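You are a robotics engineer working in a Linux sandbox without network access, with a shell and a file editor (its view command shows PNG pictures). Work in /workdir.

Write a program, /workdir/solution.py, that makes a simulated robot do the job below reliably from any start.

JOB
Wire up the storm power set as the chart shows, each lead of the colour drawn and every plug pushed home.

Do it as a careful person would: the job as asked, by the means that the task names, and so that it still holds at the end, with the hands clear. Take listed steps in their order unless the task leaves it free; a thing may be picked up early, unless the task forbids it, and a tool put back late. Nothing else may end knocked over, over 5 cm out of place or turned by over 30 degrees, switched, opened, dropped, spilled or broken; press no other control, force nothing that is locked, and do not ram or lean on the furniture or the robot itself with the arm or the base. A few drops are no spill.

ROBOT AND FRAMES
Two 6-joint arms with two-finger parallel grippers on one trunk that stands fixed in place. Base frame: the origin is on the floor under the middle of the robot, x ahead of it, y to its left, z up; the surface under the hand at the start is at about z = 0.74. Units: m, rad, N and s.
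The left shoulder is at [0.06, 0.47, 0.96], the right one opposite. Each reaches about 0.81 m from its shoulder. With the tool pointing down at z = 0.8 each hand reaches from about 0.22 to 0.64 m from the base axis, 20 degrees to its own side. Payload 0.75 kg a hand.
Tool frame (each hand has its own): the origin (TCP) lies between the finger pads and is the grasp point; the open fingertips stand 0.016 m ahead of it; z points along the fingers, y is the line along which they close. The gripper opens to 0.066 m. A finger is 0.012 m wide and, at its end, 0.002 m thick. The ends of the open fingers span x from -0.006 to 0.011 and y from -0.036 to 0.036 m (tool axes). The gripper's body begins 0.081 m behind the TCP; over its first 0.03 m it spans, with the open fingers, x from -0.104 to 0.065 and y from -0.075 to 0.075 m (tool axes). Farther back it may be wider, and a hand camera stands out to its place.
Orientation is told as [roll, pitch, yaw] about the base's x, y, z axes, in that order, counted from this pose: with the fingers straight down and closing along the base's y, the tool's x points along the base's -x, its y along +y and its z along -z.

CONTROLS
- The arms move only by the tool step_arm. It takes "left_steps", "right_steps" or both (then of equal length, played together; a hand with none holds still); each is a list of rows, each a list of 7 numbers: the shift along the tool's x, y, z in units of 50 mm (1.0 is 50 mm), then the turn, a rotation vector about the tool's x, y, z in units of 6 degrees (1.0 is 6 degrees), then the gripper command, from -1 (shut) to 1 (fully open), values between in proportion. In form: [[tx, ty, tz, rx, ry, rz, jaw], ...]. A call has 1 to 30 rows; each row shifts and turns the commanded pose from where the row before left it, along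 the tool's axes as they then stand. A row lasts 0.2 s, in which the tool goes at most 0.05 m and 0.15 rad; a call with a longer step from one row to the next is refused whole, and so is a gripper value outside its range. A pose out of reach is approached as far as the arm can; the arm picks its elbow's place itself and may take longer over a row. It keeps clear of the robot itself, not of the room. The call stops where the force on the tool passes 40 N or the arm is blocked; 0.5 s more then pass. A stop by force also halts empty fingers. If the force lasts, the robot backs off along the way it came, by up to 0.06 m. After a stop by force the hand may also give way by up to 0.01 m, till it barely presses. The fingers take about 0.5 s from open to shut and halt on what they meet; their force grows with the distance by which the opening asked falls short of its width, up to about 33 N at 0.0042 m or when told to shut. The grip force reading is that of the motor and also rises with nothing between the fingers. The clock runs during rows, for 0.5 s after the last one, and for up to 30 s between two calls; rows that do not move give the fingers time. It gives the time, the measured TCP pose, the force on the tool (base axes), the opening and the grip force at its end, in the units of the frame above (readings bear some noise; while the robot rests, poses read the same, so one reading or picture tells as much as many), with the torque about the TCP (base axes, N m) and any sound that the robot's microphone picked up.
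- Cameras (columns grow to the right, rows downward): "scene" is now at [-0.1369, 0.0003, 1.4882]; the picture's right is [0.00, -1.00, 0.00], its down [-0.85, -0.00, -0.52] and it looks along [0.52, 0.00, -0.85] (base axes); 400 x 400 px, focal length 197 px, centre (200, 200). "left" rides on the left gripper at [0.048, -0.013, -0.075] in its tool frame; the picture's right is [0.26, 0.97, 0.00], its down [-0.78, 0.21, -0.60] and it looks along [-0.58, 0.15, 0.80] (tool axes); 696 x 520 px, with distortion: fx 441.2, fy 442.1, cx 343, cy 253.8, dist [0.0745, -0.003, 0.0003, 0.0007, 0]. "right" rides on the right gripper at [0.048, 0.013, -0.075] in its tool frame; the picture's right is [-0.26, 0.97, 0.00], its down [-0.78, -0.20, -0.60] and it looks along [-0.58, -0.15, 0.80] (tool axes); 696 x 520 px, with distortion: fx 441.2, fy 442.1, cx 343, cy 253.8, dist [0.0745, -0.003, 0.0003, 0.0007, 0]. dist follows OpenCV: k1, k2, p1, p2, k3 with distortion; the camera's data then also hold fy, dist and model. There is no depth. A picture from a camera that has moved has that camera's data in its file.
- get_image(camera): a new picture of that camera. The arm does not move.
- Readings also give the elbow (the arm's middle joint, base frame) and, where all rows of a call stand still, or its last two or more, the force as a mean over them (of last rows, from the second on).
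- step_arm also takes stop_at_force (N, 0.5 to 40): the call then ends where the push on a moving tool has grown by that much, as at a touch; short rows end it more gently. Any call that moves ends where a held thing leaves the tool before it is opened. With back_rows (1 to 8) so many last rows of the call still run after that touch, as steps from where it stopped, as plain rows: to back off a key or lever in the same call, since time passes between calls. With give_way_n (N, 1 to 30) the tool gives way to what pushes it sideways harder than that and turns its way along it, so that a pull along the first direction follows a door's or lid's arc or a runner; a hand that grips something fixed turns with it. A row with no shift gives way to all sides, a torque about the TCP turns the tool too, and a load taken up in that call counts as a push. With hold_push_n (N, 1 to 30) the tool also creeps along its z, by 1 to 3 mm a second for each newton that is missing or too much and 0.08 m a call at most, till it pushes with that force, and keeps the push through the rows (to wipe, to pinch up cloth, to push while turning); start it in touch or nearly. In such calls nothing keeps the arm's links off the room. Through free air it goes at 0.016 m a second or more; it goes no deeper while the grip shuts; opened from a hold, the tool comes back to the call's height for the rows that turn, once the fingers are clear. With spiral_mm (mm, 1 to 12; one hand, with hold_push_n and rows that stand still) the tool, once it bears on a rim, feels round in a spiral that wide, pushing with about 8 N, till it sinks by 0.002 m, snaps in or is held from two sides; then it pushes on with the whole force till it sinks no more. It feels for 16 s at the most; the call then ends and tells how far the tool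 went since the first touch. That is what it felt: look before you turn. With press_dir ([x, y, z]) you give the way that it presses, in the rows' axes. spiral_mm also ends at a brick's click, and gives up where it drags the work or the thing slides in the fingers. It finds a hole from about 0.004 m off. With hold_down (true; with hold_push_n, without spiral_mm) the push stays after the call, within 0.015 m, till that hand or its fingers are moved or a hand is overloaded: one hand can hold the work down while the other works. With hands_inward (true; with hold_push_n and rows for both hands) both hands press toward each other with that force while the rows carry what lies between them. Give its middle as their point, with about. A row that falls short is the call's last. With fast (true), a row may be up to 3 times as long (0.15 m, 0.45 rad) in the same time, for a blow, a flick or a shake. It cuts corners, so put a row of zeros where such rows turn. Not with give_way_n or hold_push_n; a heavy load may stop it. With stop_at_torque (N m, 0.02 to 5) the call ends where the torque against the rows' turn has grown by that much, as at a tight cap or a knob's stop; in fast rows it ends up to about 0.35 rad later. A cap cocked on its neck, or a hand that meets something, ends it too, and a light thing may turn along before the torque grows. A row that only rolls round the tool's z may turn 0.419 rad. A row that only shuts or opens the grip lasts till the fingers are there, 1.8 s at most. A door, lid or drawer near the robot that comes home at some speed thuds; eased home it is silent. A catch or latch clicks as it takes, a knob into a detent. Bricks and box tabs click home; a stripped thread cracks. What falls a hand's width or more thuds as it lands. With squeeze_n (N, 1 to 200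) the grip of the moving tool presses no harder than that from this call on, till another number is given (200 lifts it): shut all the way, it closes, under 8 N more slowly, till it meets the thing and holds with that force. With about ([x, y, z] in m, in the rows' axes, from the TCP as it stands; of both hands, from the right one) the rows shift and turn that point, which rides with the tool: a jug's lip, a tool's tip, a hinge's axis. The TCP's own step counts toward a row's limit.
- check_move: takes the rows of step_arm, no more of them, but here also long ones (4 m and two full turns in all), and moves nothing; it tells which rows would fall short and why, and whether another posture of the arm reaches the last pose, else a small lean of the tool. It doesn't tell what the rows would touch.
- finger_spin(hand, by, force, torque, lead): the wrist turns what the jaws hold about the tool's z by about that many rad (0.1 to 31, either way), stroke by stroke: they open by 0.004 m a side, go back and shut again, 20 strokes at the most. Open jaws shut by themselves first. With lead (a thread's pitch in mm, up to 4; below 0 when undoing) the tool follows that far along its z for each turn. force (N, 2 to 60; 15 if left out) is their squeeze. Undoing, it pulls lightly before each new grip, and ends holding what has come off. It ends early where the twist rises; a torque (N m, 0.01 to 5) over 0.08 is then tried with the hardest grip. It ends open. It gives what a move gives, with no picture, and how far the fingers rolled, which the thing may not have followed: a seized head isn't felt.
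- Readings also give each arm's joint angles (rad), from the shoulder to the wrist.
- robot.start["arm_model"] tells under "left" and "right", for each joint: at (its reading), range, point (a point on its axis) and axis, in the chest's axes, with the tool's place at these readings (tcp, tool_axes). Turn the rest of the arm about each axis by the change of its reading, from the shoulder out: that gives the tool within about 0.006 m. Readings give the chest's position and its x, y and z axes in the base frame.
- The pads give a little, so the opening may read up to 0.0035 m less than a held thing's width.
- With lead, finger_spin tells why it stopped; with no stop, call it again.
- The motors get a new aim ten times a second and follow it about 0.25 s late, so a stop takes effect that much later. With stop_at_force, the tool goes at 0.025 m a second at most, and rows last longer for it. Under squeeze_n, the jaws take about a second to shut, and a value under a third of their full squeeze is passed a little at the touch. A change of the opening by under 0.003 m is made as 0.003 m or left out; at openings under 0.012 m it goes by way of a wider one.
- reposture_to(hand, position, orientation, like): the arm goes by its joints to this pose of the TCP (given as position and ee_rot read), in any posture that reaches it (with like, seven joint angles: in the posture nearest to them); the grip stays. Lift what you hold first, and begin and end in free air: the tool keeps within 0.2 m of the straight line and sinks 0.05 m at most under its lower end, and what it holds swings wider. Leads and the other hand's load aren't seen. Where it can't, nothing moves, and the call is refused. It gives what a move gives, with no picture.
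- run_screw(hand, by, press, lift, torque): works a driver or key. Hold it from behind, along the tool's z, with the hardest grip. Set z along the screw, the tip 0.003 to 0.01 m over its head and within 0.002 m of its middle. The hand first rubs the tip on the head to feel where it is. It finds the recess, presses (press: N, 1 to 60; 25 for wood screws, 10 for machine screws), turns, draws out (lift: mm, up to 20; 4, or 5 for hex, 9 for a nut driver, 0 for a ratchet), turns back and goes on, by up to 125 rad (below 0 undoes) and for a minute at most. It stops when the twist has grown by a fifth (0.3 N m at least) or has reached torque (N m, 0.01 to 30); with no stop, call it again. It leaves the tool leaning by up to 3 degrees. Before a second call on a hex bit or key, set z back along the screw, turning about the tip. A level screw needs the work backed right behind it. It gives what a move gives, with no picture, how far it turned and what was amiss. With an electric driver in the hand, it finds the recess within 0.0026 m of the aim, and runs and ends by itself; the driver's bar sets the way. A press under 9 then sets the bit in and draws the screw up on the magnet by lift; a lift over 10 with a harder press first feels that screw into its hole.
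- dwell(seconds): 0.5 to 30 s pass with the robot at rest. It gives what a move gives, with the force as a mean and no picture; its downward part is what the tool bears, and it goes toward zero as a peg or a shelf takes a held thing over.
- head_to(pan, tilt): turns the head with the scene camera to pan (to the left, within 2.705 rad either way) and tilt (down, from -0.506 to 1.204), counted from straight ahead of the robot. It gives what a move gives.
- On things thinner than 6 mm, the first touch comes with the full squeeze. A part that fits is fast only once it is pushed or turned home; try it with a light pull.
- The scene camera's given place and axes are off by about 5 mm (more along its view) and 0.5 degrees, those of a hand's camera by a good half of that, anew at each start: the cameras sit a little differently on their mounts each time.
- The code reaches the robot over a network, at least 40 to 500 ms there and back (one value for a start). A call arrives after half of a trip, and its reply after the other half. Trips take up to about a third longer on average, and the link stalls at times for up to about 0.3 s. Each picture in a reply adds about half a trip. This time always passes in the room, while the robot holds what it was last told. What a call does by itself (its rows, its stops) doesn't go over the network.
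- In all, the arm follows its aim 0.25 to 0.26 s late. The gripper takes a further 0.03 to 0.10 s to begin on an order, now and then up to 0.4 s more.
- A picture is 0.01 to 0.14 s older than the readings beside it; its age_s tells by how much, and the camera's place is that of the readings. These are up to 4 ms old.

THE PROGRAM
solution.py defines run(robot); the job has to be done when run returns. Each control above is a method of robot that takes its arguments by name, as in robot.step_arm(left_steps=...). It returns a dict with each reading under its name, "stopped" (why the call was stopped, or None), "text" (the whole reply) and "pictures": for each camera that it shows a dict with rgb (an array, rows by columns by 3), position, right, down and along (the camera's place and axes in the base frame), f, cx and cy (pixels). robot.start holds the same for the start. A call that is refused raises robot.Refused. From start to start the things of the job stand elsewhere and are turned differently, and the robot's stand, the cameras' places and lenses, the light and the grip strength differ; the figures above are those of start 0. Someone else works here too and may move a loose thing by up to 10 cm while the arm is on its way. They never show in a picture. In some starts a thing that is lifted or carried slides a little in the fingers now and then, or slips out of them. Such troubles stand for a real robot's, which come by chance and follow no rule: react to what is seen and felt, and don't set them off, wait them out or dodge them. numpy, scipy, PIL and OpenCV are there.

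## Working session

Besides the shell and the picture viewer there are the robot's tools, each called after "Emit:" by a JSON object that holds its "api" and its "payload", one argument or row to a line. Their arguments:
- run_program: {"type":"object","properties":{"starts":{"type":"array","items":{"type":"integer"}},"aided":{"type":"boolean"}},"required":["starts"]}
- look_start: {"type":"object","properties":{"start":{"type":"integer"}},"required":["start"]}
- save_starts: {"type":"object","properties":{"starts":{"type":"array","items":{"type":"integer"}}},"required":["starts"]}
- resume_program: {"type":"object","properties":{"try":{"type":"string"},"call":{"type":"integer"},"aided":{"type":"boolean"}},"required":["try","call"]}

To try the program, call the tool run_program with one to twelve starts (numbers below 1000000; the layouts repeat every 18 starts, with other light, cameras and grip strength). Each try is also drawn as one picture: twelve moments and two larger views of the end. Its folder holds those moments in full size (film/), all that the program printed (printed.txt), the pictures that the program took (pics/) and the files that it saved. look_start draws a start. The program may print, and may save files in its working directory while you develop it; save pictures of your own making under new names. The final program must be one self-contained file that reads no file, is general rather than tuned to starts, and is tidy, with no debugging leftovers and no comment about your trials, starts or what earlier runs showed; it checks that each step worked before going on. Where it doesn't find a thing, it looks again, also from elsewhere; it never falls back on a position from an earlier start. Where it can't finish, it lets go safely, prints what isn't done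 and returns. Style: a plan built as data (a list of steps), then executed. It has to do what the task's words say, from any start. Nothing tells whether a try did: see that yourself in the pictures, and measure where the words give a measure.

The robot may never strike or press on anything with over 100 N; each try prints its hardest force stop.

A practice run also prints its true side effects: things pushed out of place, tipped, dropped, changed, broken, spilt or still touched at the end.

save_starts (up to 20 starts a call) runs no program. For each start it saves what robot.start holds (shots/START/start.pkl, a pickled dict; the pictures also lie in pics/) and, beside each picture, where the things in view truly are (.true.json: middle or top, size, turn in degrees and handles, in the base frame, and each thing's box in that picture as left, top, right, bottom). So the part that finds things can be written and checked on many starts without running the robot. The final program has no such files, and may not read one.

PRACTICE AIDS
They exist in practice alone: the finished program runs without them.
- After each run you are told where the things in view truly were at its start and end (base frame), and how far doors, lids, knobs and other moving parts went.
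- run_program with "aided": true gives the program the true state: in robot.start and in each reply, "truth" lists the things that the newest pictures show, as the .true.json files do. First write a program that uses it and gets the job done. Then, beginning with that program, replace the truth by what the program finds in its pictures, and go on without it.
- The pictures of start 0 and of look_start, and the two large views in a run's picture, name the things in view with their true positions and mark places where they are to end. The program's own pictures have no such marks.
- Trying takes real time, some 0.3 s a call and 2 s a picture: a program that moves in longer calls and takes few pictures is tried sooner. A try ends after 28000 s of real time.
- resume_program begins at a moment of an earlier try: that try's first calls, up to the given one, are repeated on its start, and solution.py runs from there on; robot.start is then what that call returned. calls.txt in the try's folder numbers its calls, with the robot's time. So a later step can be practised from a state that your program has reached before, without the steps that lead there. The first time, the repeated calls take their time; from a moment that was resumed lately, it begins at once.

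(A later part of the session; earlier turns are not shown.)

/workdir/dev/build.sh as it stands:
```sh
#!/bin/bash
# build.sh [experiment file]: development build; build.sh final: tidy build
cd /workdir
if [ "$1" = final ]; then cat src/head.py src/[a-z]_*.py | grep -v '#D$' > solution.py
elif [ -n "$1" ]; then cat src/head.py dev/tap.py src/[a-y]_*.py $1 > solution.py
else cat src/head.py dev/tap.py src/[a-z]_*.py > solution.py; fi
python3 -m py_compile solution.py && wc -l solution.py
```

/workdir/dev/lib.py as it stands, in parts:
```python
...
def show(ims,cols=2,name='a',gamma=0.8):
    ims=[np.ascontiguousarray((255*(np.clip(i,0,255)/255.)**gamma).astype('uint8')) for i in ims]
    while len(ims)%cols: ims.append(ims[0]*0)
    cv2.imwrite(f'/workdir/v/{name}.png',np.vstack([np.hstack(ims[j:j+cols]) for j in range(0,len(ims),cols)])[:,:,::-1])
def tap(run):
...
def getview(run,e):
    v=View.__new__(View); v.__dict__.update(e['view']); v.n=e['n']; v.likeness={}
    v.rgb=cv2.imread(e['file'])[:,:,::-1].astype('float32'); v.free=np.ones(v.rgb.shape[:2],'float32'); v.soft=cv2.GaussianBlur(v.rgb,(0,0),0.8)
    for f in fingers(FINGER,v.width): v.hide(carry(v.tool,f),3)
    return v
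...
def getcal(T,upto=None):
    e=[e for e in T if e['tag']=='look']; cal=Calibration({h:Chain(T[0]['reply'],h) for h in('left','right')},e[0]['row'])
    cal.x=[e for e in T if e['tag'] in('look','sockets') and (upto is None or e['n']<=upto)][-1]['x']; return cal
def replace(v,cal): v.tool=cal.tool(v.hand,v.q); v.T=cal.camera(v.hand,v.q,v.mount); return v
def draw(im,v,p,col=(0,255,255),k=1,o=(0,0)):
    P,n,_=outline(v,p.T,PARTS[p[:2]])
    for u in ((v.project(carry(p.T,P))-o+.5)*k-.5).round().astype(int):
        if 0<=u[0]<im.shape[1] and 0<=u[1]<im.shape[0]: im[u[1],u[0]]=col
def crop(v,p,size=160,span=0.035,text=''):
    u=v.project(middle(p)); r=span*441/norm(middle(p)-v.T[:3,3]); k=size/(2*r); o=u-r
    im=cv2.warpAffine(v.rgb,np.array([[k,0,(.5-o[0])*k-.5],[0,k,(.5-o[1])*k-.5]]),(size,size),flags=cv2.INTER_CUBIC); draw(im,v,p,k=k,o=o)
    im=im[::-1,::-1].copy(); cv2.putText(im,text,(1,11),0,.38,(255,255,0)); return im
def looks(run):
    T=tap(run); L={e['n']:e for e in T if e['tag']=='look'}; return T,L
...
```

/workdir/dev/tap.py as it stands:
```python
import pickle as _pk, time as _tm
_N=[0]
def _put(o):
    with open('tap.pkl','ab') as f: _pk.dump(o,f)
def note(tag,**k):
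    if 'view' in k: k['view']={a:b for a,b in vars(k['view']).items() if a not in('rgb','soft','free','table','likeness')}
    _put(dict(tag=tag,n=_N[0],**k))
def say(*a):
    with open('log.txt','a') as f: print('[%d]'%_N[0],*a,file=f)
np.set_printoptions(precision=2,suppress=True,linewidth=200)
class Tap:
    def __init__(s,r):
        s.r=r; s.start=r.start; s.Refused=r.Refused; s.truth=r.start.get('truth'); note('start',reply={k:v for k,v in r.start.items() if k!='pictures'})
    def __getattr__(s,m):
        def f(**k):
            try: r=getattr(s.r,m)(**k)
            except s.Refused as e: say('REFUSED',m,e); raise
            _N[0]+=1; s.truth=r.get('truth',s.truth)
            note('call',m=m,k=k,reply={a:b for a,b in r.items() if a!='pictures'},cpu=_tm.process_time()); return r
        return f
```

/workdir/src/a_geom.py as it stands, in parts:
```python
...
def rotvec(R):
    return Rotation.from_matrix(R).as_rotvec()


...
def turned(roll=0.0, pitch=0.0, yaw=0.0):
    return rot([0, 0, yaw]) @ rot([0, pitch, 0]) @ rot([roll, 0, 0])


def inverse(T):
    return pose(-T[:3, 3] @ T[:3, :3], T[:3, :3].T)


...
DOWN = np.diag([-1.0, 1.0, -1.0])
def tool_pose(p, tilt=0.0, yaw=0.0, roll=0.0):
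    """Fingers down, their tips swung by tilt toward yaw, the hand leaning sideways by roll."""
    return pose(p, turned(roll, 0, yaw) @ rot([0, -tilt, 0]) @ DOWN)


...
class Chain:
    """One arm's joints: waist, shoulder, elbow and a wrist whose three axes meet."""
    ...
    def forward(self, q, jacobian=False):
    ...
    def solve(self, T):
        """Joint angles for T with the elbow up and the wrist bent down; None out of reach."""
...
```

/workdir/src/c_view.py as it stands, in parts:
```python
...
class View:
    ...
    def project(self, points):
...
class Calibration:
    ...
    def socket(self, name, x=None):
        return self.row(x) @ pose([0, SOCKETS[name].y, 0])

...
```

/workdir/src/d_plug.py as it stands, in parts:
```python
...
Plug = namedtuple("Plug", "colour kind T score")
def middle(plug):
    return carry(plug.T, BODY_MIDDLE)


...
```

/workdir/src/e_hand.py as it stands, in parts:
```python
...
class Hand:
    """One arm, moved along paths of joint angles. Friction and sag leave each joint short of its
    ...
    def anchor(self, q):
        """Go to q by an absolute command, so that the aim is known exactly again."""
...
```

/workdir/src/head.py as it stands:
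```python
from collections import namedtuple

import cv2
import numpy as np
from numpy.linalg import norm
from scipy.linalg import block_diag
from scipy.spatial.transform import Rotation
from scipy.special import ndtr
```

```bash
cd /workdir/runs && cut -c1-170 020_start1/log.txt | head -120
```

```text
[0] ##### find_devices [] 0.0 0.0
[4] ##### calibrate ['left'] 2.2 4.7
[14] ##### survey ['left'] 25.4 4.7
[22] ##### calibrate ['right'] 47.8 4.7
[33] ##### survey ['right'] 52.3 71.9
[41] ##### connect [Lead(colour='white', ends=('LAMP', 'lamp'))] 52.3 93.5
[41] ===== LAMP
[44] near left (0.27, 0.3, 0.0) barrel 0.92 moved 6 turn 0.05 [-51.76   9.09 -33.89] -113.0
[46] near left (0.27, 0.3, 0.0) barrel 0.92 moved 1 turn 0.00 [-52.27   9.28 -33.79] -112.0
[49] down [  1.28  -0.42   4.2    3.28 -10.86  -9.33] [-6.6  7.6  6.2]
[50] width 12.1 ['barrel']
[52]   held 0.75 [ 0.39 -0.68 -3.86] [-0.72 -0.39  0.93] w 12.1
[52]   for lamp cost 0.60 roll 0.60
[54]   at -45.0 [-44.97  -0.45  -0.43] [-4.7  4.9  1.6]
[56]   held 0.84 [0.35 0.93 0.07] [ 2.18 -2.07  0.7 ] w 12.1
[56]   socket 0.98 [ 1.42  0.92 -0.5 ] [0.49 0.21 0.19]
[56]   at -30.0 [-30.96   1.04   1.29] [-4.9  4.3  2.2]
[58]   held 0.79 [ 0.18  0.12 -0.33] [ 1.84 -0.71  0.65] w 12.1
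[58]   socket 0.98 [-2.5  -1.11  1.17] [0.35 0.19 0.17]
[58]   at -15.0 [-12.05   0.7   -0.62] [-5.1  5.6  1.3]
[59]   at -6.0 [-5.57  0.5  -0.1 ] [-5.1  5.5  1.5]
[60]   enter [ 3.86  0.63 -0.39] [-7.4  6.4  1.6] False
[61]   push 8 [ 6.52  0.7  -0.44] [ 0.33  0.39 -0.01] [-12.61   5.44   1.81] False
[62]   push 15 [ 7.54  0.7  -0.43] [ 0.4   0.38 -0.37] [-14.25   3.5   -0.25] False
[63]   push 21 [ 8.59  0.27 -0.44] [ 0.27  0.28 -0.33] [-20.04   3.94  -1.53] False
[64]   push 27 [12.66  0.43 -0.38] [-0.15 -0.4  -0.24] [-15.84  -2.72  -2.68] True
[66]   eased [12.53  0.92 -0.44] [ 1.   1.7 -0.9]
[69]   seated ('0.77', array([ 0.39, -0.68,  0.68]))
[69] ===== LAMP
[71] near left (0.35, 0.1, 0.0) usb 0.74 moved 39 turn 0.24 [-110.83   61.17  -34.39] -100.0
[73] near left (0.35, 0, 0.0) usb 0.86 moved 2 turn 0.01 [-110.92   62.56  -33.72] -99.0
[76] down [  0.68   0.4    0.87  -0.13  -9.29 -10.89] [-4.9  5.9  4.8]
[77] width 14.8 ['usb']
[79]   held 0.81 [ 0.75 -1.19 -1.18] [1.4  1.1  0.14] w 14.8
[79]   for LAMP cost 0.00 roll 0.00
[81]   at -45.0 [-44.26   0.58   0.88] [-4.9  8.7  1.3]
[83]   held 0.79 [-1.2   0.67  0.52] [ 2.08 -0.08  0.37] w 14.8
[83]   socket 0.98 [-3.91 -1.16  1.53] [0.34 0.05 0.16]
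[83]   at -30.0 [-27.34   1.91  -1.76] [-4.7  7.   2.1]
[85]   held 0.78 [ 0.18  0.09 -0.08] [ 2.05 -0.01  0.33] w 14.8
[85]   socket 0.98 [ 2.    0.09 -0.56] [0.34 0.06 0.18]
[85]   at -15.0 [-16.94   0.09   0.09] [-2.8  5.9  1.3]
[86]   at -6.0 [-5.02 -0.26 -0.31] [-7.   9.   1.6]
[87]   enter [ 2.95 -0.32 -0.04] [-9.3  9.8  2.2] False
[88]   push 8 [ 4.78  0.26 -0.13] [-0.1   0.41  0.16] [-12.94   7.76   1.99] False
[89]   push 15 [ 6.    0.65 -0.  ] [ 0.1   0.33 -0.17] [-17.13   6.    -0.05] False
[90]   push 21 [ 7.25  0.1  -0.11] [-0.17  0.21 -0.04] [-19.26   1.89  -0.35] False
[91]   push 27 [11.38  0.38 -0.09] [-0.3  -0.21 -0.19] [-19.79  -0.26  -4.06] True
[93]   eased [11.29  0.94 -0.01] [-2.2  6.5 -4.9]
[96]   seated ('0.79', array([ 0.38, -0.42,  1.05]))
[96] ##### connect [Lead(colour='black', ends=('SUN-', 'solar -'))] 182.0 98.0
[96] ===== SUN-
[98] TROUBLE the black plug isn't where it was
[98] ===== SUN-
[100] near left (0.35, 0, 0.0) banana 0.90 moved 3 turn 0.01 [-124.99  242.02  -32.4 ] -89.0
[103] down [ 0.5  -0.01  1.08  1.54 -2.83 -1.57] [-4.7  4.3  6.7]
[104] width 12.1 ['banana']
[106]   held 0.72 [ 0.11 -1.73 -0.07] [ 1.47  0.56 -0.52] w 12.1
[106]   for SUN- cost 0.00 roll 0.00
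[108]   at -45.0 [-44.62  -0.73   0.94] [-4.1  6.7  1.9]
[110]   held 0.75 [ 0.24  0.85 -0.67] [ 2.04 -0.48 -0.35] w 12.1
[110]   socket 0.96 [ 0.22 -0.41 -0.01] [0.29 0.04 0.13]
[110]   at -30.0 [-27.88   2.41  -0.29] [-5.   6.3  1.2]
[112]   held 0.69 [-0.29 -0.2  -0.46] [ 1.95  0.35 -0.39] w 12.1
[112]   socket 0.93 [-0.64 -0.19  0.03] [0.16 0.03 0.08]
[112]   at -15.0 [-15.02  -0.05  -0.31] [-5.7  6.5  1.5]
[113]   at -6.0 [-5.94 -0.17 -0.56] [-5.8  6.7  0.8]
[114]   enter [ 5.56 -0.27 -0.39] [-11.   11.2   2.4] False
[115]   push 8 [11.29 -0.37 -0.2 ] [-0.12  0.23 -0.02] [-12.7    6.23   1.72] False
[116]   push 15 [12.47 -0.57 -0.38] [-0.02  0.34 -0.  ] [-15.99   2.09   0.99] False
[117]   push 21 [16.85 -0.26 -0.13] [-0.21 -0.15 -0.39] [-15.62  -1.29  -2.99] True
[119]   eased [16.83  0.17 -0.17] [ 2.1 -0.6 -3.2]
[122]   seated ('0.54', array([ 1.03,  0.14, -1.95]))
[124] search Lead(colour='black', ends=('SUN-', 'solar -')) 0 0 1
[124] ===== solar -
[126] TROUBLE the black plug isn't where it was
[128] search Lead(colour='black', ends=('SUN-', 'solar -')) 0 0 1
[128] ===== solar -
[130] TROUBLE the black plug isn't where it was
[132] search Lead(colour='black', ends=('SUN-', 'solar -')) 0 0 1
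[132] ===== solar -
[134] TROUBLE the black plug isn't where it was
[136] search Lead(colour='black', ends=('SUN-', 'solar -')) 0 0 1
[136] ===== solar -
[138] TROUBLE the black plug isn't where it was
[140] search Lead(colour='black', ends=('SUN-', 'solar -')) 0 0 1
[140] ===== solar -
[142] TROUBLE the black plug isn't where it was
[142] ===== solar -
[143] TROUBLE the left arm stopped: out of reach
[145] ===== solar -
[146] TROUBLE the left arm stopped: out of reach
[148] FAILED gave up
[148] ##### use ['right'] 289.4 98.0
```

```bash
cd /workdir/runs && for s in 8 12 16; do echo == $s; grep -v "  at \|  socket\|#####" 020_start$s/log.txt | cut -c1-150 | head -48; done
```

```text
== 8
[39] ===== lamp
[42] near left (0.5, 0.2, 0.0) barrel 0.90 moved 1 turn 0.03 [-58.32 -31.24 -33.84] -87.0
[45] down [ 3.3   0.3   2.28 -0.81 -5.35  0.24] [-7.8 10.3  4.6]
[46] width 11.9 ['barrel']
[48]   held 0.81 [ 1.09 -0.74 -2.54] [ 1.42 -0.72  0.4 ] w 11.9
[48]   for lamp cost 0.00 roll 0.00
[52]   held 0.79 [-0.03 -0.42  0.01] [ 1.84 -1.31  0.03] w 11.9
[54]   held 0.75 [-0.15  0.11  0.18] [1.97 0.09 0.23] w 11.9
[56]   enter [3.66 0.69 0.07] [-8.1  5.6  3. ] False
[57]   push 8 [6.51 0.45 0.04] [ 0.16  0.21 -0.26] [-12.52   5.55   2.16] False
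[58]   push 15 [9.98 0.44 0.01] [ 0.02 -0.09  0.18] [-18.18   5.32   2.52] False
[59]   push 21 [12.02  0.43  0.14] [ 0.03 -0.32  0.01] [-14.27   0.57  -3.27] True
[61]   eased [11.93  0.59  0.14] [ 1.4  0.1 -1.3]
[64]   seated ('0.84', array([-1.1 , -0.21,  0.73]))
[64] ===== LAMP
[67] near right (0.35, 0, 0.0) usb 0.85 moved 2 turn 0.02 [-103.93  -35.24  -34.26] -87.0
[70] down [ 0.45 -0.47 -0.25  2.12  2.94 -3.35] [1.4 4.4 8.1]
[71] width 14.8 ['usb']
[73]   held 0.70 [-0.43  0.9  -2.09] [-0.01  3.61  0.19] w 14.8
[73]   for LAMP cost 0.00 roll 0.00
[77]   held 0.84 [0.74 0.87 1.54] [-0.44 -2.29 -0.32] w 14.8
[79]   held 0.82 [-0.51  0.05  0.37] [-0.74 -0.54 -0.28] w 14.8
[81]   enter [ 2.55 -0.36  0.17] [-6.5 -8.6  1.7] False
[82]   push 8 [5.66 0.08 0.39] [0.09 0.36 0.02] [-13.27  -6.54   2.07] False
[83]   push 15 [ 6.78 -0.24  0.49] [-0.12  0.37 -0.17] [-18.    -5.49   1.38] False
[84]   push 21 [11.17 -0.8   0.49] [ 0.36 -0.02 -0.11] [-14.16   4.44  -2.01] True
[86]   eased [10.94 -0.58  0.46] [-1.8 -3.1 -0.7]
[89]   seated ('0.79', array([0.11, 0.07, 0.46]))
[89] ===== SUN-
[92] near left (0.6, -0.3, 3.141592653589793) banana 0.84 moved 2 turn 0.05 [-59.61 208.13 -33.14] -113.0
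[95] down [-0.07 -1.56  3.64 -3.87 -0.5  -2.38] [-2.5 -2.7  7.8]
[96] width 11.9 ['banana']
[97] lay down 0.66 [-110.   320.   -33.5] -92.0 (0.6, 0, 3.141592653589793)
[103] ===== SUN-
[106] TROUBLE the black plug isn't where it was
[108] ===== SUN-
[111] TROUBLE the black plug isn't where it was
[113] ===== SUN-
[115] TROUBLE the left arm stopped: out of reach
[117] REFUSED step_arm 1.0272727272727273 is not a number from -1 to 1
== 12
[39] ===== lamp
[41] near right (0.0, 0, 0) barrel 0.89 moved 5 turn 0.01 [ -61.77 -115.74  -34.26] -78.0
[44] down [-0.17 -0.89 -0.37 -6.09  6.5   0.32] [-5.4 -3.5  2.4]
[45] width 11.9 ['barrel']
[46] lay down 0.58 [-110.    -0.   -33.5] -69.0 (0.0, 0, 0.0)
[52] ===== lamp
[55] TROUBLE the white plug isn't where it was
[57] ===== LAMP
[60] near right (0.35, 0, 0.0) usb 0.85 moved 2 turn 0.00 [-109.3  -123.65  -34.01] -78.0
[63] down [ 0.46 -0.94  0.64  3.18  0.85  4.1 ] [0.7 2.2 1.6]
[64] width 14.9 ['usb']
[66]   held 0.82 [ 1.   -1.04 -3.01] [-1.44  1.62 -0.68] w 14.9
[66]   for LAMP cost 0.00 roll 0.00
[70]   held 0.88 [-3.39  1.79  2.91] [ 0.45 -0.7   0.02] w 14.9
[72]   held 0.84 [-0.3   0.03  0.47] [ 0.67 -0.15 -0.08] w 14.9
[74]   enter [ 2.49  0.86 -0.74] [-8.  -7.8  1.3] False
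[75]   push 8 [ 4.63  0.19 -0.52] [-0.08  0.38 -0.04] [-11.63  -4.73   0.43] False
[76]   push 15 [ 6.36 -0.02 -0.51] [ 0.09  0.26 -0.04] [-16.07  -3.37  -0.37] False
[77]   push 21 [ 7.5  -0.11 -0.68] [ 0.09  0.21 -0.04] [-23.36  -5.39  -0.54] False
[78]   push 27 [11.21 -0.28 -0.29] [ 0.18 -0.32  0.14] [-16.16   3.69  -5.47] True
[80]   eased [11.39 -0.96 -0.42] [-1.  -3.   1.3]
[83]   seated ('0.73', array([-0.35, -0.28,  0.43]))
[85] search Lead(colour='white', ends=('LAMP', 'lamp')) 0 0 1
[85] ===== lamp
[87] near right (0.2, 0, 0) barrel 0.90 moved 3 turn 0.04 [-99.33 -44.47 -34.5 ] -87.0
[90] down [-0.39 -0.05 -0.34 -0.36  5.48 -0.18] [0.7 0.5 1.3]
[91] width 11.9 ['barrel']
[93]   held 0.76 [1.31 0.59 0.18] [-0.07 -1.51  0.78] w 11.9
[93]   for lamp cost inf roll -0.60
[93] lay down 0.37 [-110.    -0.   -33.5] -69.0 (0.2, 0, 0.0)
[99] ===== lamp
[102] near left (0.57, 0, 0.0) barrel 0.92 moved 2 turn 0.33 [-110.7    -2.16  -33.62] -88.0
[104] TROUBLE the white plug isn't where it was
[109] search Lead(colour='white', ends=('LAMP', 'lamp')) 0 0 1
[109] ===== lamp
[112] TROUBLE the white plug isn't where it was
[115] search Lead(colour='white', ends=('LAMP', 'lamp')) 0 0 1
[115] ===== lamp
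[118] TROUBLE the white plug isn't where it was
[121] search Lead(colour='white', ends=('LAMP', 'lamp')) 0 0 1
[121] ===== lamp
[124] near left (0.57, 0.1, 0.0) barrel 0.61 moved 3 turn 3.08 [-111.69    0.14  -32.05] 93.0
[127] near right (0.2, 0, 0) barrel 0.84 moved 3 turn 3.13 [-111.8    -2.9   -33.67] -87.0
[130] near left (0.57, 0.1, 0.0) barrel 0.62 moved 1 turn 3.14 [-111.49   -2.14  -34.11] 93.0
[133] near right (0.2, 0, 0) barrel 0.88 moved 2 turn 3.14 [-111.9    -3.15  -33.06] -87.0
[136] TROUBLE the white plug isn't where it was
[139] search Lead(colour='white', ends=('LAMP', 'lamp')) 0 0 1
[139] ===== lamp
== 16
[39] ===== lamp
[41] near right (0.0, 0, 0) barrel 0.90 moved 1 turn 0.02 [-65.61 -16.69 -33.4 ] -103.0
[44] down [ 2.06  1.3   2.23 -0.58 -3.3   0.56] [-7.2 -7.2  1.9]
[45] width 12.0 ['barrel']
[46] lay down 0.62 [-150.    80.   -33.5] -92.0 (0.0, 0, 0.0)
[52] ===== lamp
[55] near left (0.57, 0, 0.0) barrel 0.94 moved 33 turn 0.79 [-173.     56.57  -31.77] -137.0
[57] near left (0.5, 0, 0.0) barrel 0.91 moved 3 turn 0.01 [-172.55   59.06  -31.22] -138.0
[60] down [ 2.24 -3.15  2.1  -9.23 -7.2   5.42] [-1.7  1.7  1.8]
[61] width 12.0 ['barrel']
[63]   held 0.75 [ 1.37 -0.22 -0.19] [ 1.51 -2.    1.32] w 12.0
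[63]   for lamp cost 0.33 roll 0.00
[67]   held 0.83 [-2.05  0.15  0.4 ] [ 1.8  -0.45  0.95] w 12.0
[69]   held 0.77 [ 0.14  0.31 -0.07] [1.85 0.64 0.89] w 12.0
[71]   enter [3.84 0.63 0.01] [-9.6  7.2  3.4] False
[72]   push 8 [ 6.08  1.04 -0.24] [0.22 0.31 0.23] [-13.02   4.6    2.32] False
[73]   push 15 [ 7.24  1.11 -0.06] [-0.05  0.21  0.37] [-14.8    1.63   1.47] False
[74]   push 21 [7.83 1.64 0.02] [0.11 0.23 0.17] [-19.63   1.94  -0.03] False
[75]   push 27 [11.78  1.96  0.26] [-0.15 -0.11  0.01] [-18.26  -3.08  -3.66] True
[77]   eased [11.23  0.53 -0.09] [0.3 2.4 0.4]
[80]   seated ('0.83', array([-1.66,  0.39,  1.44]))
[80] ===== LAMP
[83] near right (0.27, 0, 0.0) usb 0.62 moved 33 turn 0.34 [-100.78   25.27  -33.96] -122.0
[85] near right (0.0, 0, 0) usb 0.93 moved 1 turn 0.01 [-100.42   26.26  -33.03] -122.0
[88] down [-0.03  0.55 -1.15  3.   -2.74 -1.05] [-5.1 -5.2  2.9]
[89] width 15.1 ['usb']
[90] lay down 0.40 [-110.    -0.   -33.5] -69.0 (0.0, 0, 0.0)
[96] ===== LAMP
[98] near right (0.35, 0, 0.0) usb 0.77 moved 6 turn 0.69 [-110.24   -5.45  -35.94] -109.0
[100] near right (0.27, 0, 0.0) barrel 0.81 moved 8 turn 0.05 [-110.68   -2.42  -28.75] -111.0
[103] down [ 0.18  1.8   0.9   3.73 -1.3  -6.16] [2.7 2.6 1.6]
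[104] width 12.0 ['barrel']
[105] lay down 0.39 [-110.    -0.   -33.5] -69.0 (0.27, 0, 0.0)
[111] ===== LAMP
[113] near right (0.35, 0, 0.0) barrel 0.81 moved 5 turn 0.52 [-110.02    0.24  -28.69] -98.0
[115] near right (0.27, 0, 0.0) barrel 0.82 moved 1 turn 0.01 [-109.     -0.41  -28.97] -99.0
[118] down [ 0.79  1.02  4.11  1.92 -2.24  0.97] [-0.5  1.3  1.6]
[119] width 12.0 ['barrel']
[120] lay down 0.36 [-110.    -0.   -33.5] -69.0 (0.27, 0, 0.0)
[126] TROUBLE no grasp of the white plug serves for LAMP
[130] ===== LAMP
[133] near right (0.35, 0, 0.0) barrel 0.64 moved 7 turn 2.61 [-109.85    4.61  -28.05] 81.0
[135] TROUBLE the white plug isn't where it was
[140] search Lead(colour='white', ends=('LAMP', 'lamp')) 0 0 1
[140] ===== LAMP
[142] near right (0.27, 0, 0.0) barrel 0.83 moved 5 turn 0.02 [-108.44    2.55  -29.55] -99.0
[145] down [ 1.23  1.68  6.22  4.4  -5.42  4.85] [-0.5 -0.6  2. ]
[146] width 12.0 ['barrel']
```

```bash
cd /workdir/dev && cat > v1.py <<'E'
# v1.py run:n,n,.. run:n.. -> montage of looks with found plugs
from lib import *
ims=[]; k=float(os.environ.get('K',0.62))
for a in sys.argv[1:]:
    run,ns=a.split(':'); run=run.replace('s','_start') if 'start' not in run else run; T,L=looks(run)
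    for n in map(int,ns.split(',')):
        n=max(m for m in L if m<=n); v=getview(run,L[n]); im=v.rgb.copy()
        for e in T:
            if e['n']==n and e['tag']=='found':
                for p in e['plugs']: draw(im,v,Plug(*p))
                if 'wanted' in e: cv2.circle(im,tuple(map(int,v.project(middle(Plug(*e['wanted']))))),5,(255,0,255),-1)
        im=cv2.resize(im[::-1,::-1],None,fx=k,fy=k,interpolation=cv2.INTER_AREA); cv2.putText(im,'%s %d'%(run,n),(2,14),0,.5,(255,255,0)); ims.append(im)
show(ims,int(os.environ.get('C',3)))
E
rm -f ../v/a.png; python3 v1.py 020s1:96,98,126 020s8:89,106,111 020s12:55,104,124
```

```text
(no output)
```

View /workdir/v/a.png

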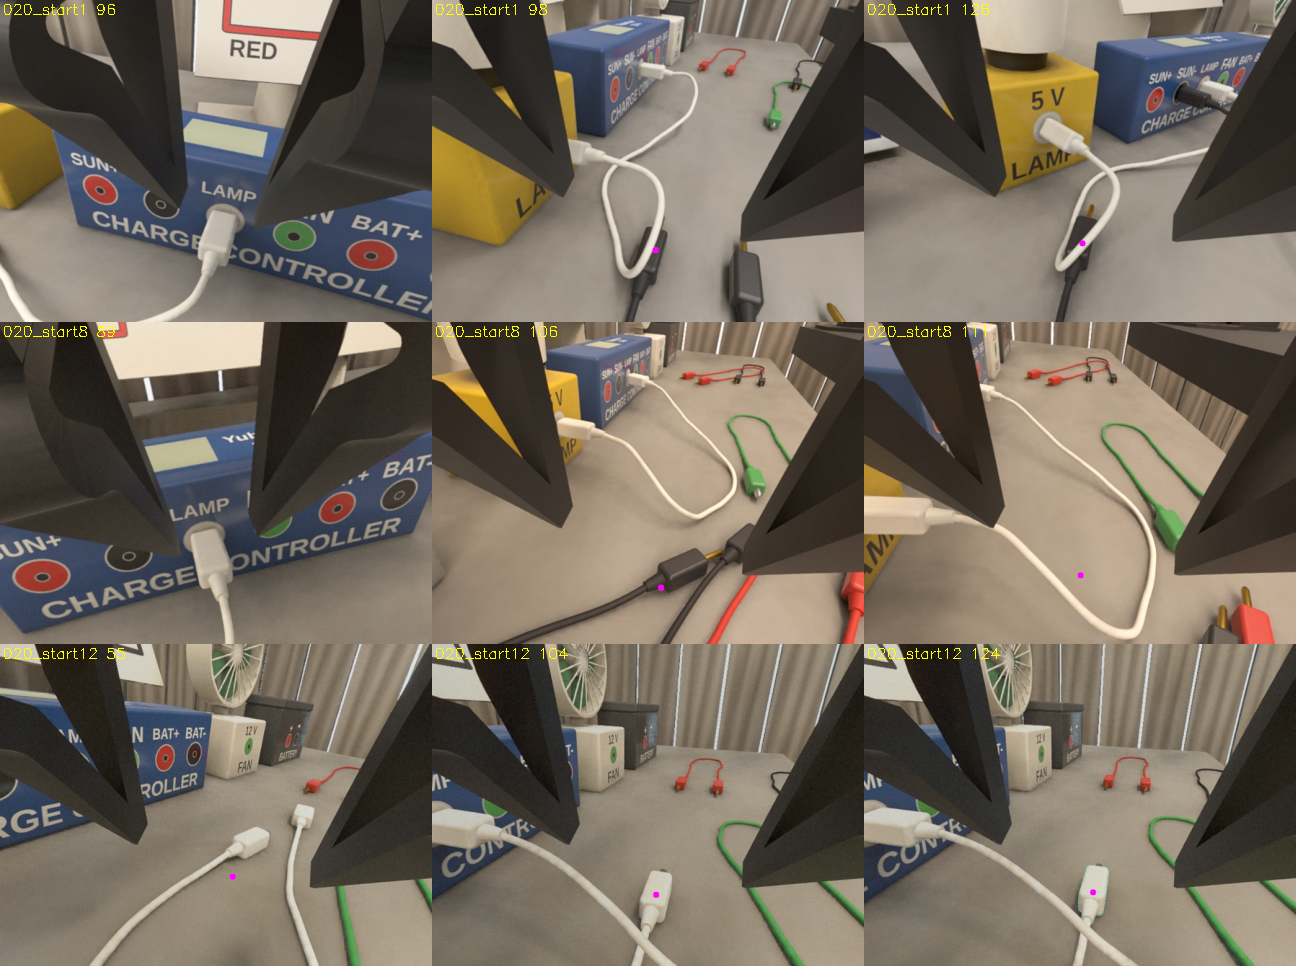

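```bash
cd /workdir/dev && python3 - <<'E'
from lib import *
for run,ns in (('020_start8',(114,115)),('020_start1',(143,146))):
    T=tap(run); ch=Chain(T[0]['reply'],'left')
    for e in T:
        if e['tag']=='call' and e['n'] in ns:
            r=e['reply']; print(run,e['n'],e['m'],len(e['k'].get('left_steps',[])),r['left_position'],r['left_ee_rot'],r['left_joint angles'],r['left_contact_force'],[(k,v) for k,v in r.items() if 'reach' in k])
print(ch.limits)
E
rm -f ../v/a.png; python3 v1.py 020s1:44,71,73 020s16:55,83,85 020s16:98,100,113
```

```text
020_start8 114 step_arm 0 [0.4033, 0.1994, 0.814] [-0.054, -0.365, -1.859] [0.503, 0.504, 0.0, 1.768, 0.475, 0.902, -1.672] [-3.4, 1.4, 0.7] []
020_start8 115 step_arm 9 [0.2281, 0.2428, 0.8141] [-0.044, -0.375, -1.531] [0.724, 0.056, 0.0, 2.539, 0.784, 0.428, -1.517] [3.4, -3.5, -3.0] [('left hand out of reach, approached as far as the arm can', "row 8 (row 8: the arm would meet the robot's body; short by 0.022 m and 0.035 rad)")]
020_start1 143 step_arm 13 [0.2361, 0.3837, 0.8081] [-0.03, -0.298, -1.553] [0.15, -0.063, 0.0, 2.71, 0.595, 0.553, -1.927] [4.1, -1.1, -3.3] [('left hand out of reach, approached as far as the arm can', "row 11 (row 11: the arm would meet the robot's body; short by 0.012 m and 0.035 rad)")]
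020_start1 146 step_arm 20 [0.2291, 0.4015, 0.8311] [-0.107, -0.314, -1.349] [0.023, -0.182, 0.0, 2.712, 0.517, 0.712, -1.756] [0.3, 0.9, 4.5] [('left hand out of reach, approached as far as the arm can', "row 17 (row 17: the arm would meet the robot's body; short by 0.012 m and 0.087 rad)")]
[[-3.05  3.05]
 [-1.82  1.22]
 [ 0.03  3.11]
 [-3.05  3.05]
 [-1.83  2.2 ]
 [-3.05  3.05]]
```

View /workdir/v/a.png

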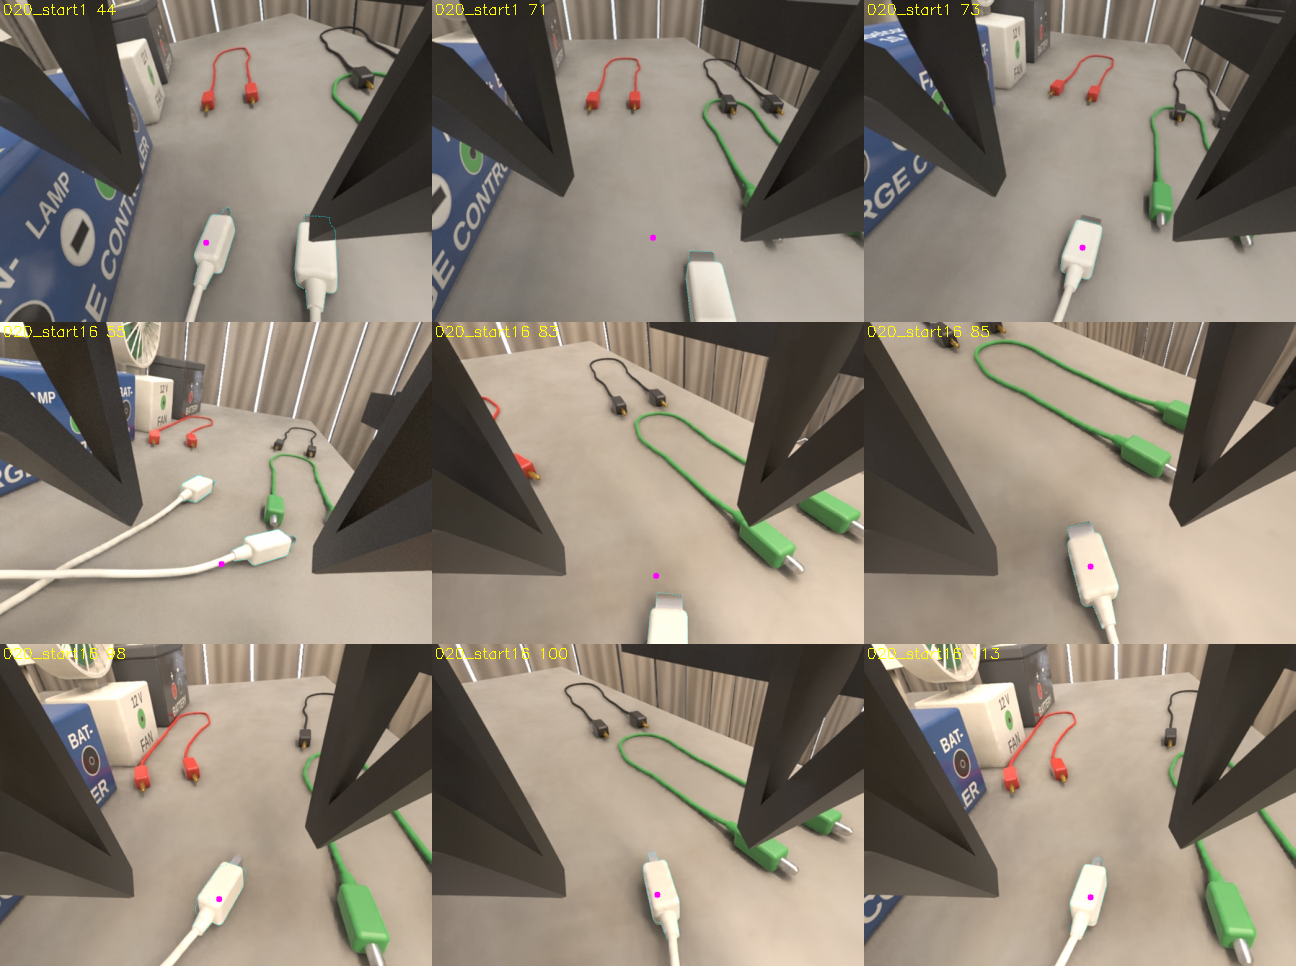

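View /workdir/runs/020_start8/film.png

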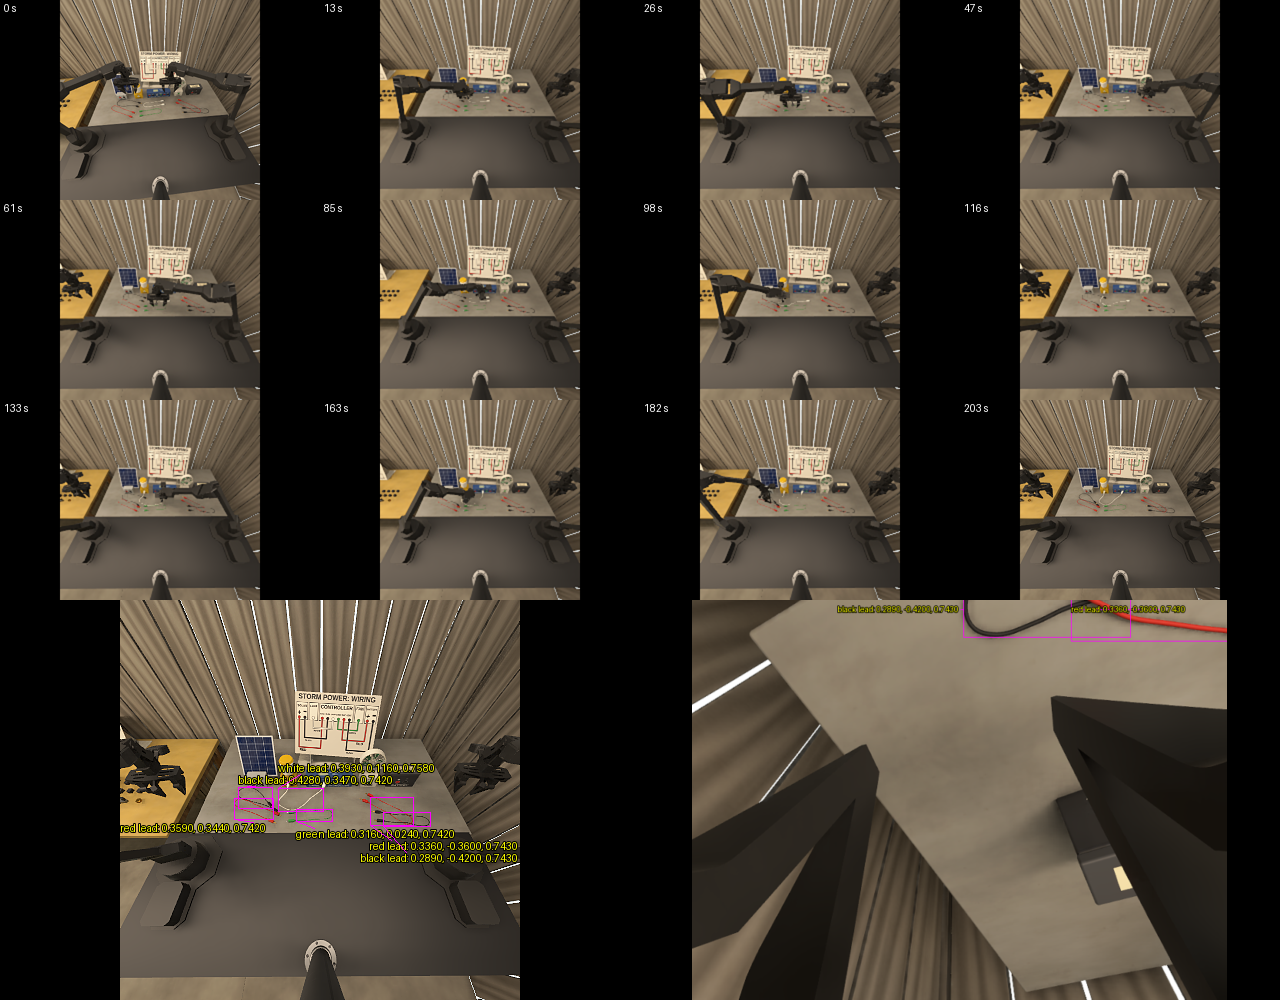

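```bash
cd /workdir/dev && python3 - <<'E'
from lib import *
run='020_start8'; T,L=looks(run); cal=getcal(T); ims=[]
for n in (89,92,106,111):
    v=getview(run,L[n]); p=Plug('white','usb',cal.socket('LAMP'),0); ims.append(crop(v,p,320,0.04,str(n)))
show(ims,4)
for e in T:
    if e['tag']=='call' and 89<=e['n']<=115 and e['m']=='step_arm': r=e['reply']; print(e['n'],len(e['k'].get('left_steps',[])),r['left_position'],r['left_ee_rot'],r['left_contact_force'],r.get('heard'))
E
```

```text
90 0 [0.2642, 0.5263, 0.9953] [-0.018, 0.0, 0.265] [1.0, 0.8, -0.2] None
91 24 [0.4057, 0.1291, 0.7979] [-0.354, -0.56, 1.485] [-4.9, 6.3, 1.8] None
93 4 [0.4117, 0.1435, 0.778] [-0.351, -0.564, 1.431] [3.3, -6.1, -2.2] None
94 3 [0.4264, 0.1523, 0.7722] [-0.37, -0.56, 1.443] [-0.8, -1.7, 2.6] None
95 2 [0.4302, 0.1548, 0.7637] [-0.375, -0.557, 1.445] [-2.5, -2.7, 7.8] None
96 2 [0.4309, 0.1558, 0.7618] [-0.379, -0.562, 1.447] [-2.0, 0.2, 5.0] None
97 5 [0.405, 0.1392, 0.7905] [-0.36, -0.579, 1.447] [-0.2, 1.0, -3.6] None
98 6 [0.384, 0.2252, 0.8014] [-0.026, -0.592, 1.613] [4.5, -6.8, -4.4] None
99 4 [0.3828, 0.2569, 0.7844] [0.0, -0.619, 1.623] [2.4, -3.1, 0.8] None
100 2 [0.3862, 0.2567, 0.7772] [-0.025, -0.604, 1.623] [1.9, -2.7, 2.4] None
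101 2 [0.3841, 0.2614, 0.7631] [-0.02, -0.606, 1.62] [0.7, -2.3, 1.3] None
102 2 [0.384, 0.2619, 0.7627] [-0.02, -0.606, 1.62] [0.0, -1.4, 2.6] None
103 5 [0.3762, 0.236, 0.8045] [-0.007, -0.627, 1.618] [-1.4, 1.7, -3.8] None
104 30 [0.351, 0.2763, 0.8296] [-0.222, -0.212, -1.135] [5.5, -2.8, -2.1] None
105 7 [0.3919, 0.2883, 0.8145] [-0.026, -0.368, -1.525] [-4.7, 1.2, 2.0] None
107 0 [0.3927, 0.2882, 0.8145] [-0.024, -0.368, -1.525] [-4.8, 1.4, 2.2] None
108 0 [0.3933, 0.2882, 0.8147] [-0.024, -0.37, -1.525] [-3.5, 1.3, 2.1] None
109 0 [0.3938, 0.2882, 0.8148] [-0.023, -0.37, -1.525] [-3.2, 1.0, 1.2] None
110 5 [0.4023, 0.1999, 0.8137] [-0.056, -0.365, -1.857] [-5.5, 4.4, 1.0] None
112 0 [0.4027, 0.1997, 0.8139] [-0.054, -0.365, -1.859] [-4.7, 2.4, 1.7] None
113 0 [0.4028, 0.1994, 0.8139] [-0.054, -0.365, -1.859] [-3.3, 1.6, 0.6] None
114 0 [0.4033, 0.1994, 0.814] [-0.054, -0.365, -1.859] [-3.4, 1.4, 0.7] None
115 9 [0.2281, 0.2428, 0.8141] [-0.044, -0.375, -1.531] [3.4, -3.5, -3.0] None
```

View /workdir/v/a.png

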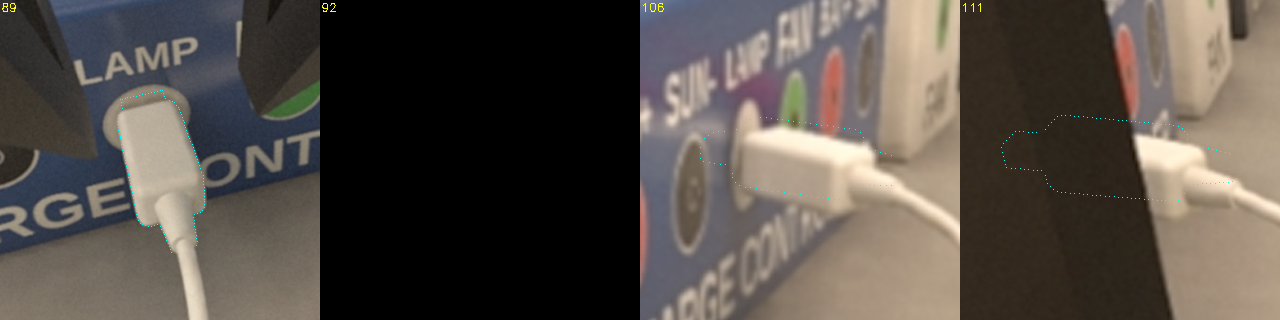

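```bash
cd /workdir && cat > dev/e6.py <<'E'
def run(robot):
    r=robot.start; R=[turned(*r['left_ee_rot'])@DOWN]; p0=np.array(r['left_position'])
    def show(tag,r): print(tag,((np.array(r['left_position'])-p0)*1e3).round(1),'%.0f'%np.degrees(r['left_ee_rot'][2]),r['left_contact_force'],r['left_wrist_torque'][2],r.get('heard'),r['stopped'])
    def step(tag,d=(0,0,0),yaw=0,jaw=-1,about=None):
        k={} if about is None else dict(about=(R[0].T@about).tolist())
        show(tag,robot.step_arm(left_steps=[[*(R[0].T@np.array(d)/0.05),*(R[0].T@[0,0,yaw/6]),jaw],[0,0,0,0,0,0,jaw],[0,0,0,0,0,0,jaw]],**k)); R[0]=turned(yaw=np.radians(yaw))@R[0]
    def truth():
        t=robot.get_image(camera='left')['truth']; print('   ',[(x['centre'],x['yaw']) for x in t if x['name']=='white plug' and abs(x['centre'][1]-0.02)<0.04])
    truth()
    for k in range(3): step('yaw',yaw=-7,about=np.array([0.018,0,-0.01]))
    truth(); step('open',jaw=-0.2); step('wait',jaw=-0.2); truth(); step('shut')
    for k in range(3): step('back',yaw=7,about=np.array([0.018,0,-0.01]))
    truth()
    for k in range(3): step('push',(0.007,0,0.002))
    truth(); step('ease',(-0.021,0,-0.006))
    for k in range(7): step('pull',(-0.005,0,-0.001))
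    truth()
E
dev/build.sh dev/e6.py
```

```text
1433 solution.py
```

Emit:
{"api": "resume_program", "payload": {
  "try": "020_start1",
  "call": 93,
  "aided": true
}}

```text
start 1: the program ran to its end; ended at 210 s after 26 calls; force stops 1, the hardest at 40 N; side effects: st lead white b is still touched; picture: runs/021_start1/film.png
truly, at the start (base frame, m): red lead middle [0.257, 0.387, 0.742]; red plug middle [0.326, 0.264, 0.746], turned -161.0 degrees; red plug middle [0.28, 0.249, 0.746], turned -161.0 degrees; green lead middle [0.297, -0.097, 0.742]; green plug middle [0.336, 0.014, 0.746], turned -7.0 degrees; black lead middle [0.393, 0.376, 0.742]; black plug middle [0.419, 0.238, 0.746], turned -179.0 degrees; black plug middle [0.371, 0.237, 0.746], turned -179.0 degrees; red lead middle [0.398, -0.321, 0.742]; red plug middle [0.391, -0.182, 0.746], turned -7.0 degrees; red plug middle [0.438, -0.187, 0.746], turned -7.0 degrees; white lead middle [0.454, 0.128, 0.742]; white plug middle [0.444, 0.009, 0.746], turned 158.0 degrees; white plug middle [0.399, 0.027, 0.746], turned 158.0 degrees; black lead middle [0.239, -0.284, 0.742]; wiring chart middle [0.724, -0.111, 0.918], turned -75.0 degrees
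truly, at the end (base frame, m): red lead middle [0.257, 0.387, 0.742]; green lead middle [0.297, -0.097, 0.742]; black lead middle [0.393, 0.376, 0.742]; red lead middle [0.398, -0.321, 0.742]; white lead middle [0.421, 0.157, 0.754]; white plug middle [0.423, 0.022, 0.756], turned 91.0 degrees; black lead middle [0.239, -0.284, 0.742]; wiring chart middle [0.724, -0.111, 0.918], turned -75.0 degrees
    [([0.48, 0.02, 0.78], 90.0)]
yaw [-0.9  1.6 -0.8] -8 [2.9, -5.4, 3.7] 0.22 None None
yaw [-1.8  4.1 -1.9] -15 [-2.8, 3.8, 3.0] 0.21 None None
yaw [-2.7  6.4 -3. ] -21 [-0.3, -0.7, 5.2] 0.34 None None
    [([0.479, 0.026, 0.78], 73.0)]
open [-1.9  4.9 -3.2] -23 [4.1, -5.6, -0.5] 0.07 None None
wait [-2.   5.  -3.2] -23 [3.4, -5.3, -0.3] 0.08 None None
    [([0.479, 0.025, 0.78], 74.0)]
shut [-1.6  6.  -3.1] -23 [1.7, -2.7, 0.2] 0.1 None None
back [-1.5  4.7 -0.7] -16 [-2.0, 6.2, -2.2] -0.11 None None
back [-1.7  2.3 -0.2] -9 [-4.3, 7.5, -5.7] -0.1 None None
back [-1.1 -0.6  0.6] -2 [-3.3, 7.5, -6.0] -0.14 None None
    [([0.478, 0.02, 0.781], 90.0)]
push [-0.9 -1.5  1. ] -1 [-14.4, 16.0, -1.3] 0.03 None None
push [ 1.9 -1.6  0.8] -1 [-21.7, 20.2, -0.5] 0.13 None None
push [ 2.4 -1.4  1. ] -1 [-4.0, 2.8, 6.0] -0.02 None stopped in row 3 (left hand): the force on the tool passed its limit at 40 N (the readings are from after the stop); the commanded pose is now the measured one
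    [([0.48, 0.019, 0.782], 91.0)]
ease [-17.1  -1.8  -5.8] -2 [4.2, -6.2, -0.5] -0.06 pop None
pull [-23.6   0.1 -12.4] -2 [5.6, -8.1, -1.5] 0.03 None None
pull [-29.7   1.1 -19.4] -2 [6.9, -9.2, -3.6] 0.04 None None
pull [-34.9   2.4 -22. ] -2 [7.0, -8.7, -2.9] 0.05 None None
pull [-40.    2.9 -22.8] -2 [5.7, -9.5, -3.7] 0.04 None None
pull [-45.5   2.4 -23.9] -2 [6.6, -9.9, -3.6] 0.08 None None
pull [-50.2   2.4 -24.6] -2 [6.3, -8.6, -2.0] 0.06 None None
pull [-55.2   2.1 -24.8] -2 [6.0, -9.6, -3.3] 0.07 None None
    [([0.423, 0.022, 0.756], 91.0)]
```

```bash
cd /workdir
cat > dev/e7.py <<'E'
def run(robot):
    robot=Tap(robot); h=Hand(robot,'left'); h.anchor(h.chain.solve(tool_pose([0.36,0.3,0.9]))); T0=h.chain.forward(h.aim); base=h.chain.points[1]
    for az in (-0.4,-0.9):
      for z in (0.755,0.81,0.86):
        for yaw in (0,-0.8,-1.57,-2.2,0.8,1.57):
          for tilt in (0,0.35,0.6):
            P=[tool_pose([base[0]+r*np.cos(az),base[1]+r*np.sin(az),z],tilt,yaw) for r in np.arange(0.40,0.12,-0.01)]
            rows=[]; now=T0
            for T in P:
                s=inverse(now)@T; now=T; rows.append([*(s[:3,3]/0.05).tolist(),*np.degrees(rotvec(s[:3,:3])/6).tolist(),1])
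            try: r=robot.check_move(left_steps=rows)
            except robot.Refused: continue
            note('probe',az=az,z=z,yaw=yaw,tilt=tilt,text=r['text'],P=P)
    print(r['text'][:600])
E
dev/build.sh dev/e7.py
```

```text
1430 solution.py
```

Emit:
{"api": "run_program", "payload": {
  "starts": [0],
  "aided": true
}}

```text
start 0: the program ran to its end; ended at 18 s after 109 calls; force stops 0; side effects: none; picture: runs/022_start0/film.png
truly, at the start (base frame, m): red lead middle [0.294, 0.379, 0.742]; red plug middle [0.364, 0.257, 0.746], turned -160.0 degrees; red plug middle [0.319, 0.241, 0.746], turned -160.0 degrees; green lead middle [0.433, -0.106, 0.746]; green plug middle [0.434, 0.009, 0.746], turned -13.0 degrees; green plug middle [0.481, -0.002, 0.746], turned -13.0 degrees; black lead middle [0.476, 0.289, 0.742]; black plug middle [0.473, 0.145, 0.746], turned 159.0 degrees; black plug middle [0.428, 0.163, 0.746], turned 159.0 degrees; red lead middle [0.52, -0.404, 0.742]; red plug middle [0.479, -0.285, 0.746], turned 30.0 degrees; red plug middle [0.521, -0.26, 0.746], turned 30.0 degrees; white lead middle [0.4, -0.034, 0.742]; white plug middle [0.463, -0.133, 0.746], turned -159.0 degrees; white plug middle [0.418, -0.15, 0.746], turned -160.0 degrees; black lead middle [0.352, -0.366, 0.742]
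truly, at the end (base frame, m): red lead middle [0.294, 0.379, 0.742]; red plug middle [0.364, 0.257, 0.746], turned -160.0 degrees; red plug middle [0.319, 0.241, 0.746], turned -160.0 degrees; green lead middle [0.433, -0.106, 0.746]; green plug middle [0.434, 0.009, 0.746], turned -13.0 degrees; green plug middle [0.481, -0.002, 0.746], turned -13.0 degrees; black lead middle [0.476, 0.289, 0.742]; black plug middle [0.473, 0.145, 0.746], turned 159.0 degrees; black plug middle [0.428, 0.163, 0.746], turned 159.0 degrees; red lead middle [0.52, -0.404, 0.742]; red plug middle [0.479, -0.285, 0.746], turned 30.0 degrees; red plug middle [0.521, -0.26, 0.746], turned 30.0 degrees; white lead middle [0.4, -0.034, 0.742]; white plug middle [0.463, -0.133, 0.746], turned -159.0 degrees; white plug middle [0.418, -0.15, 0.746], turned -160.0 degrees; black lead middle [0.352, -0.366, 0.742]
left hand would fall short: row 28, 29 (row 28: the arm would meet the robot's body; short by 0.01 m and 0.0 rad; no clear posture reaches the last pose from here)
```

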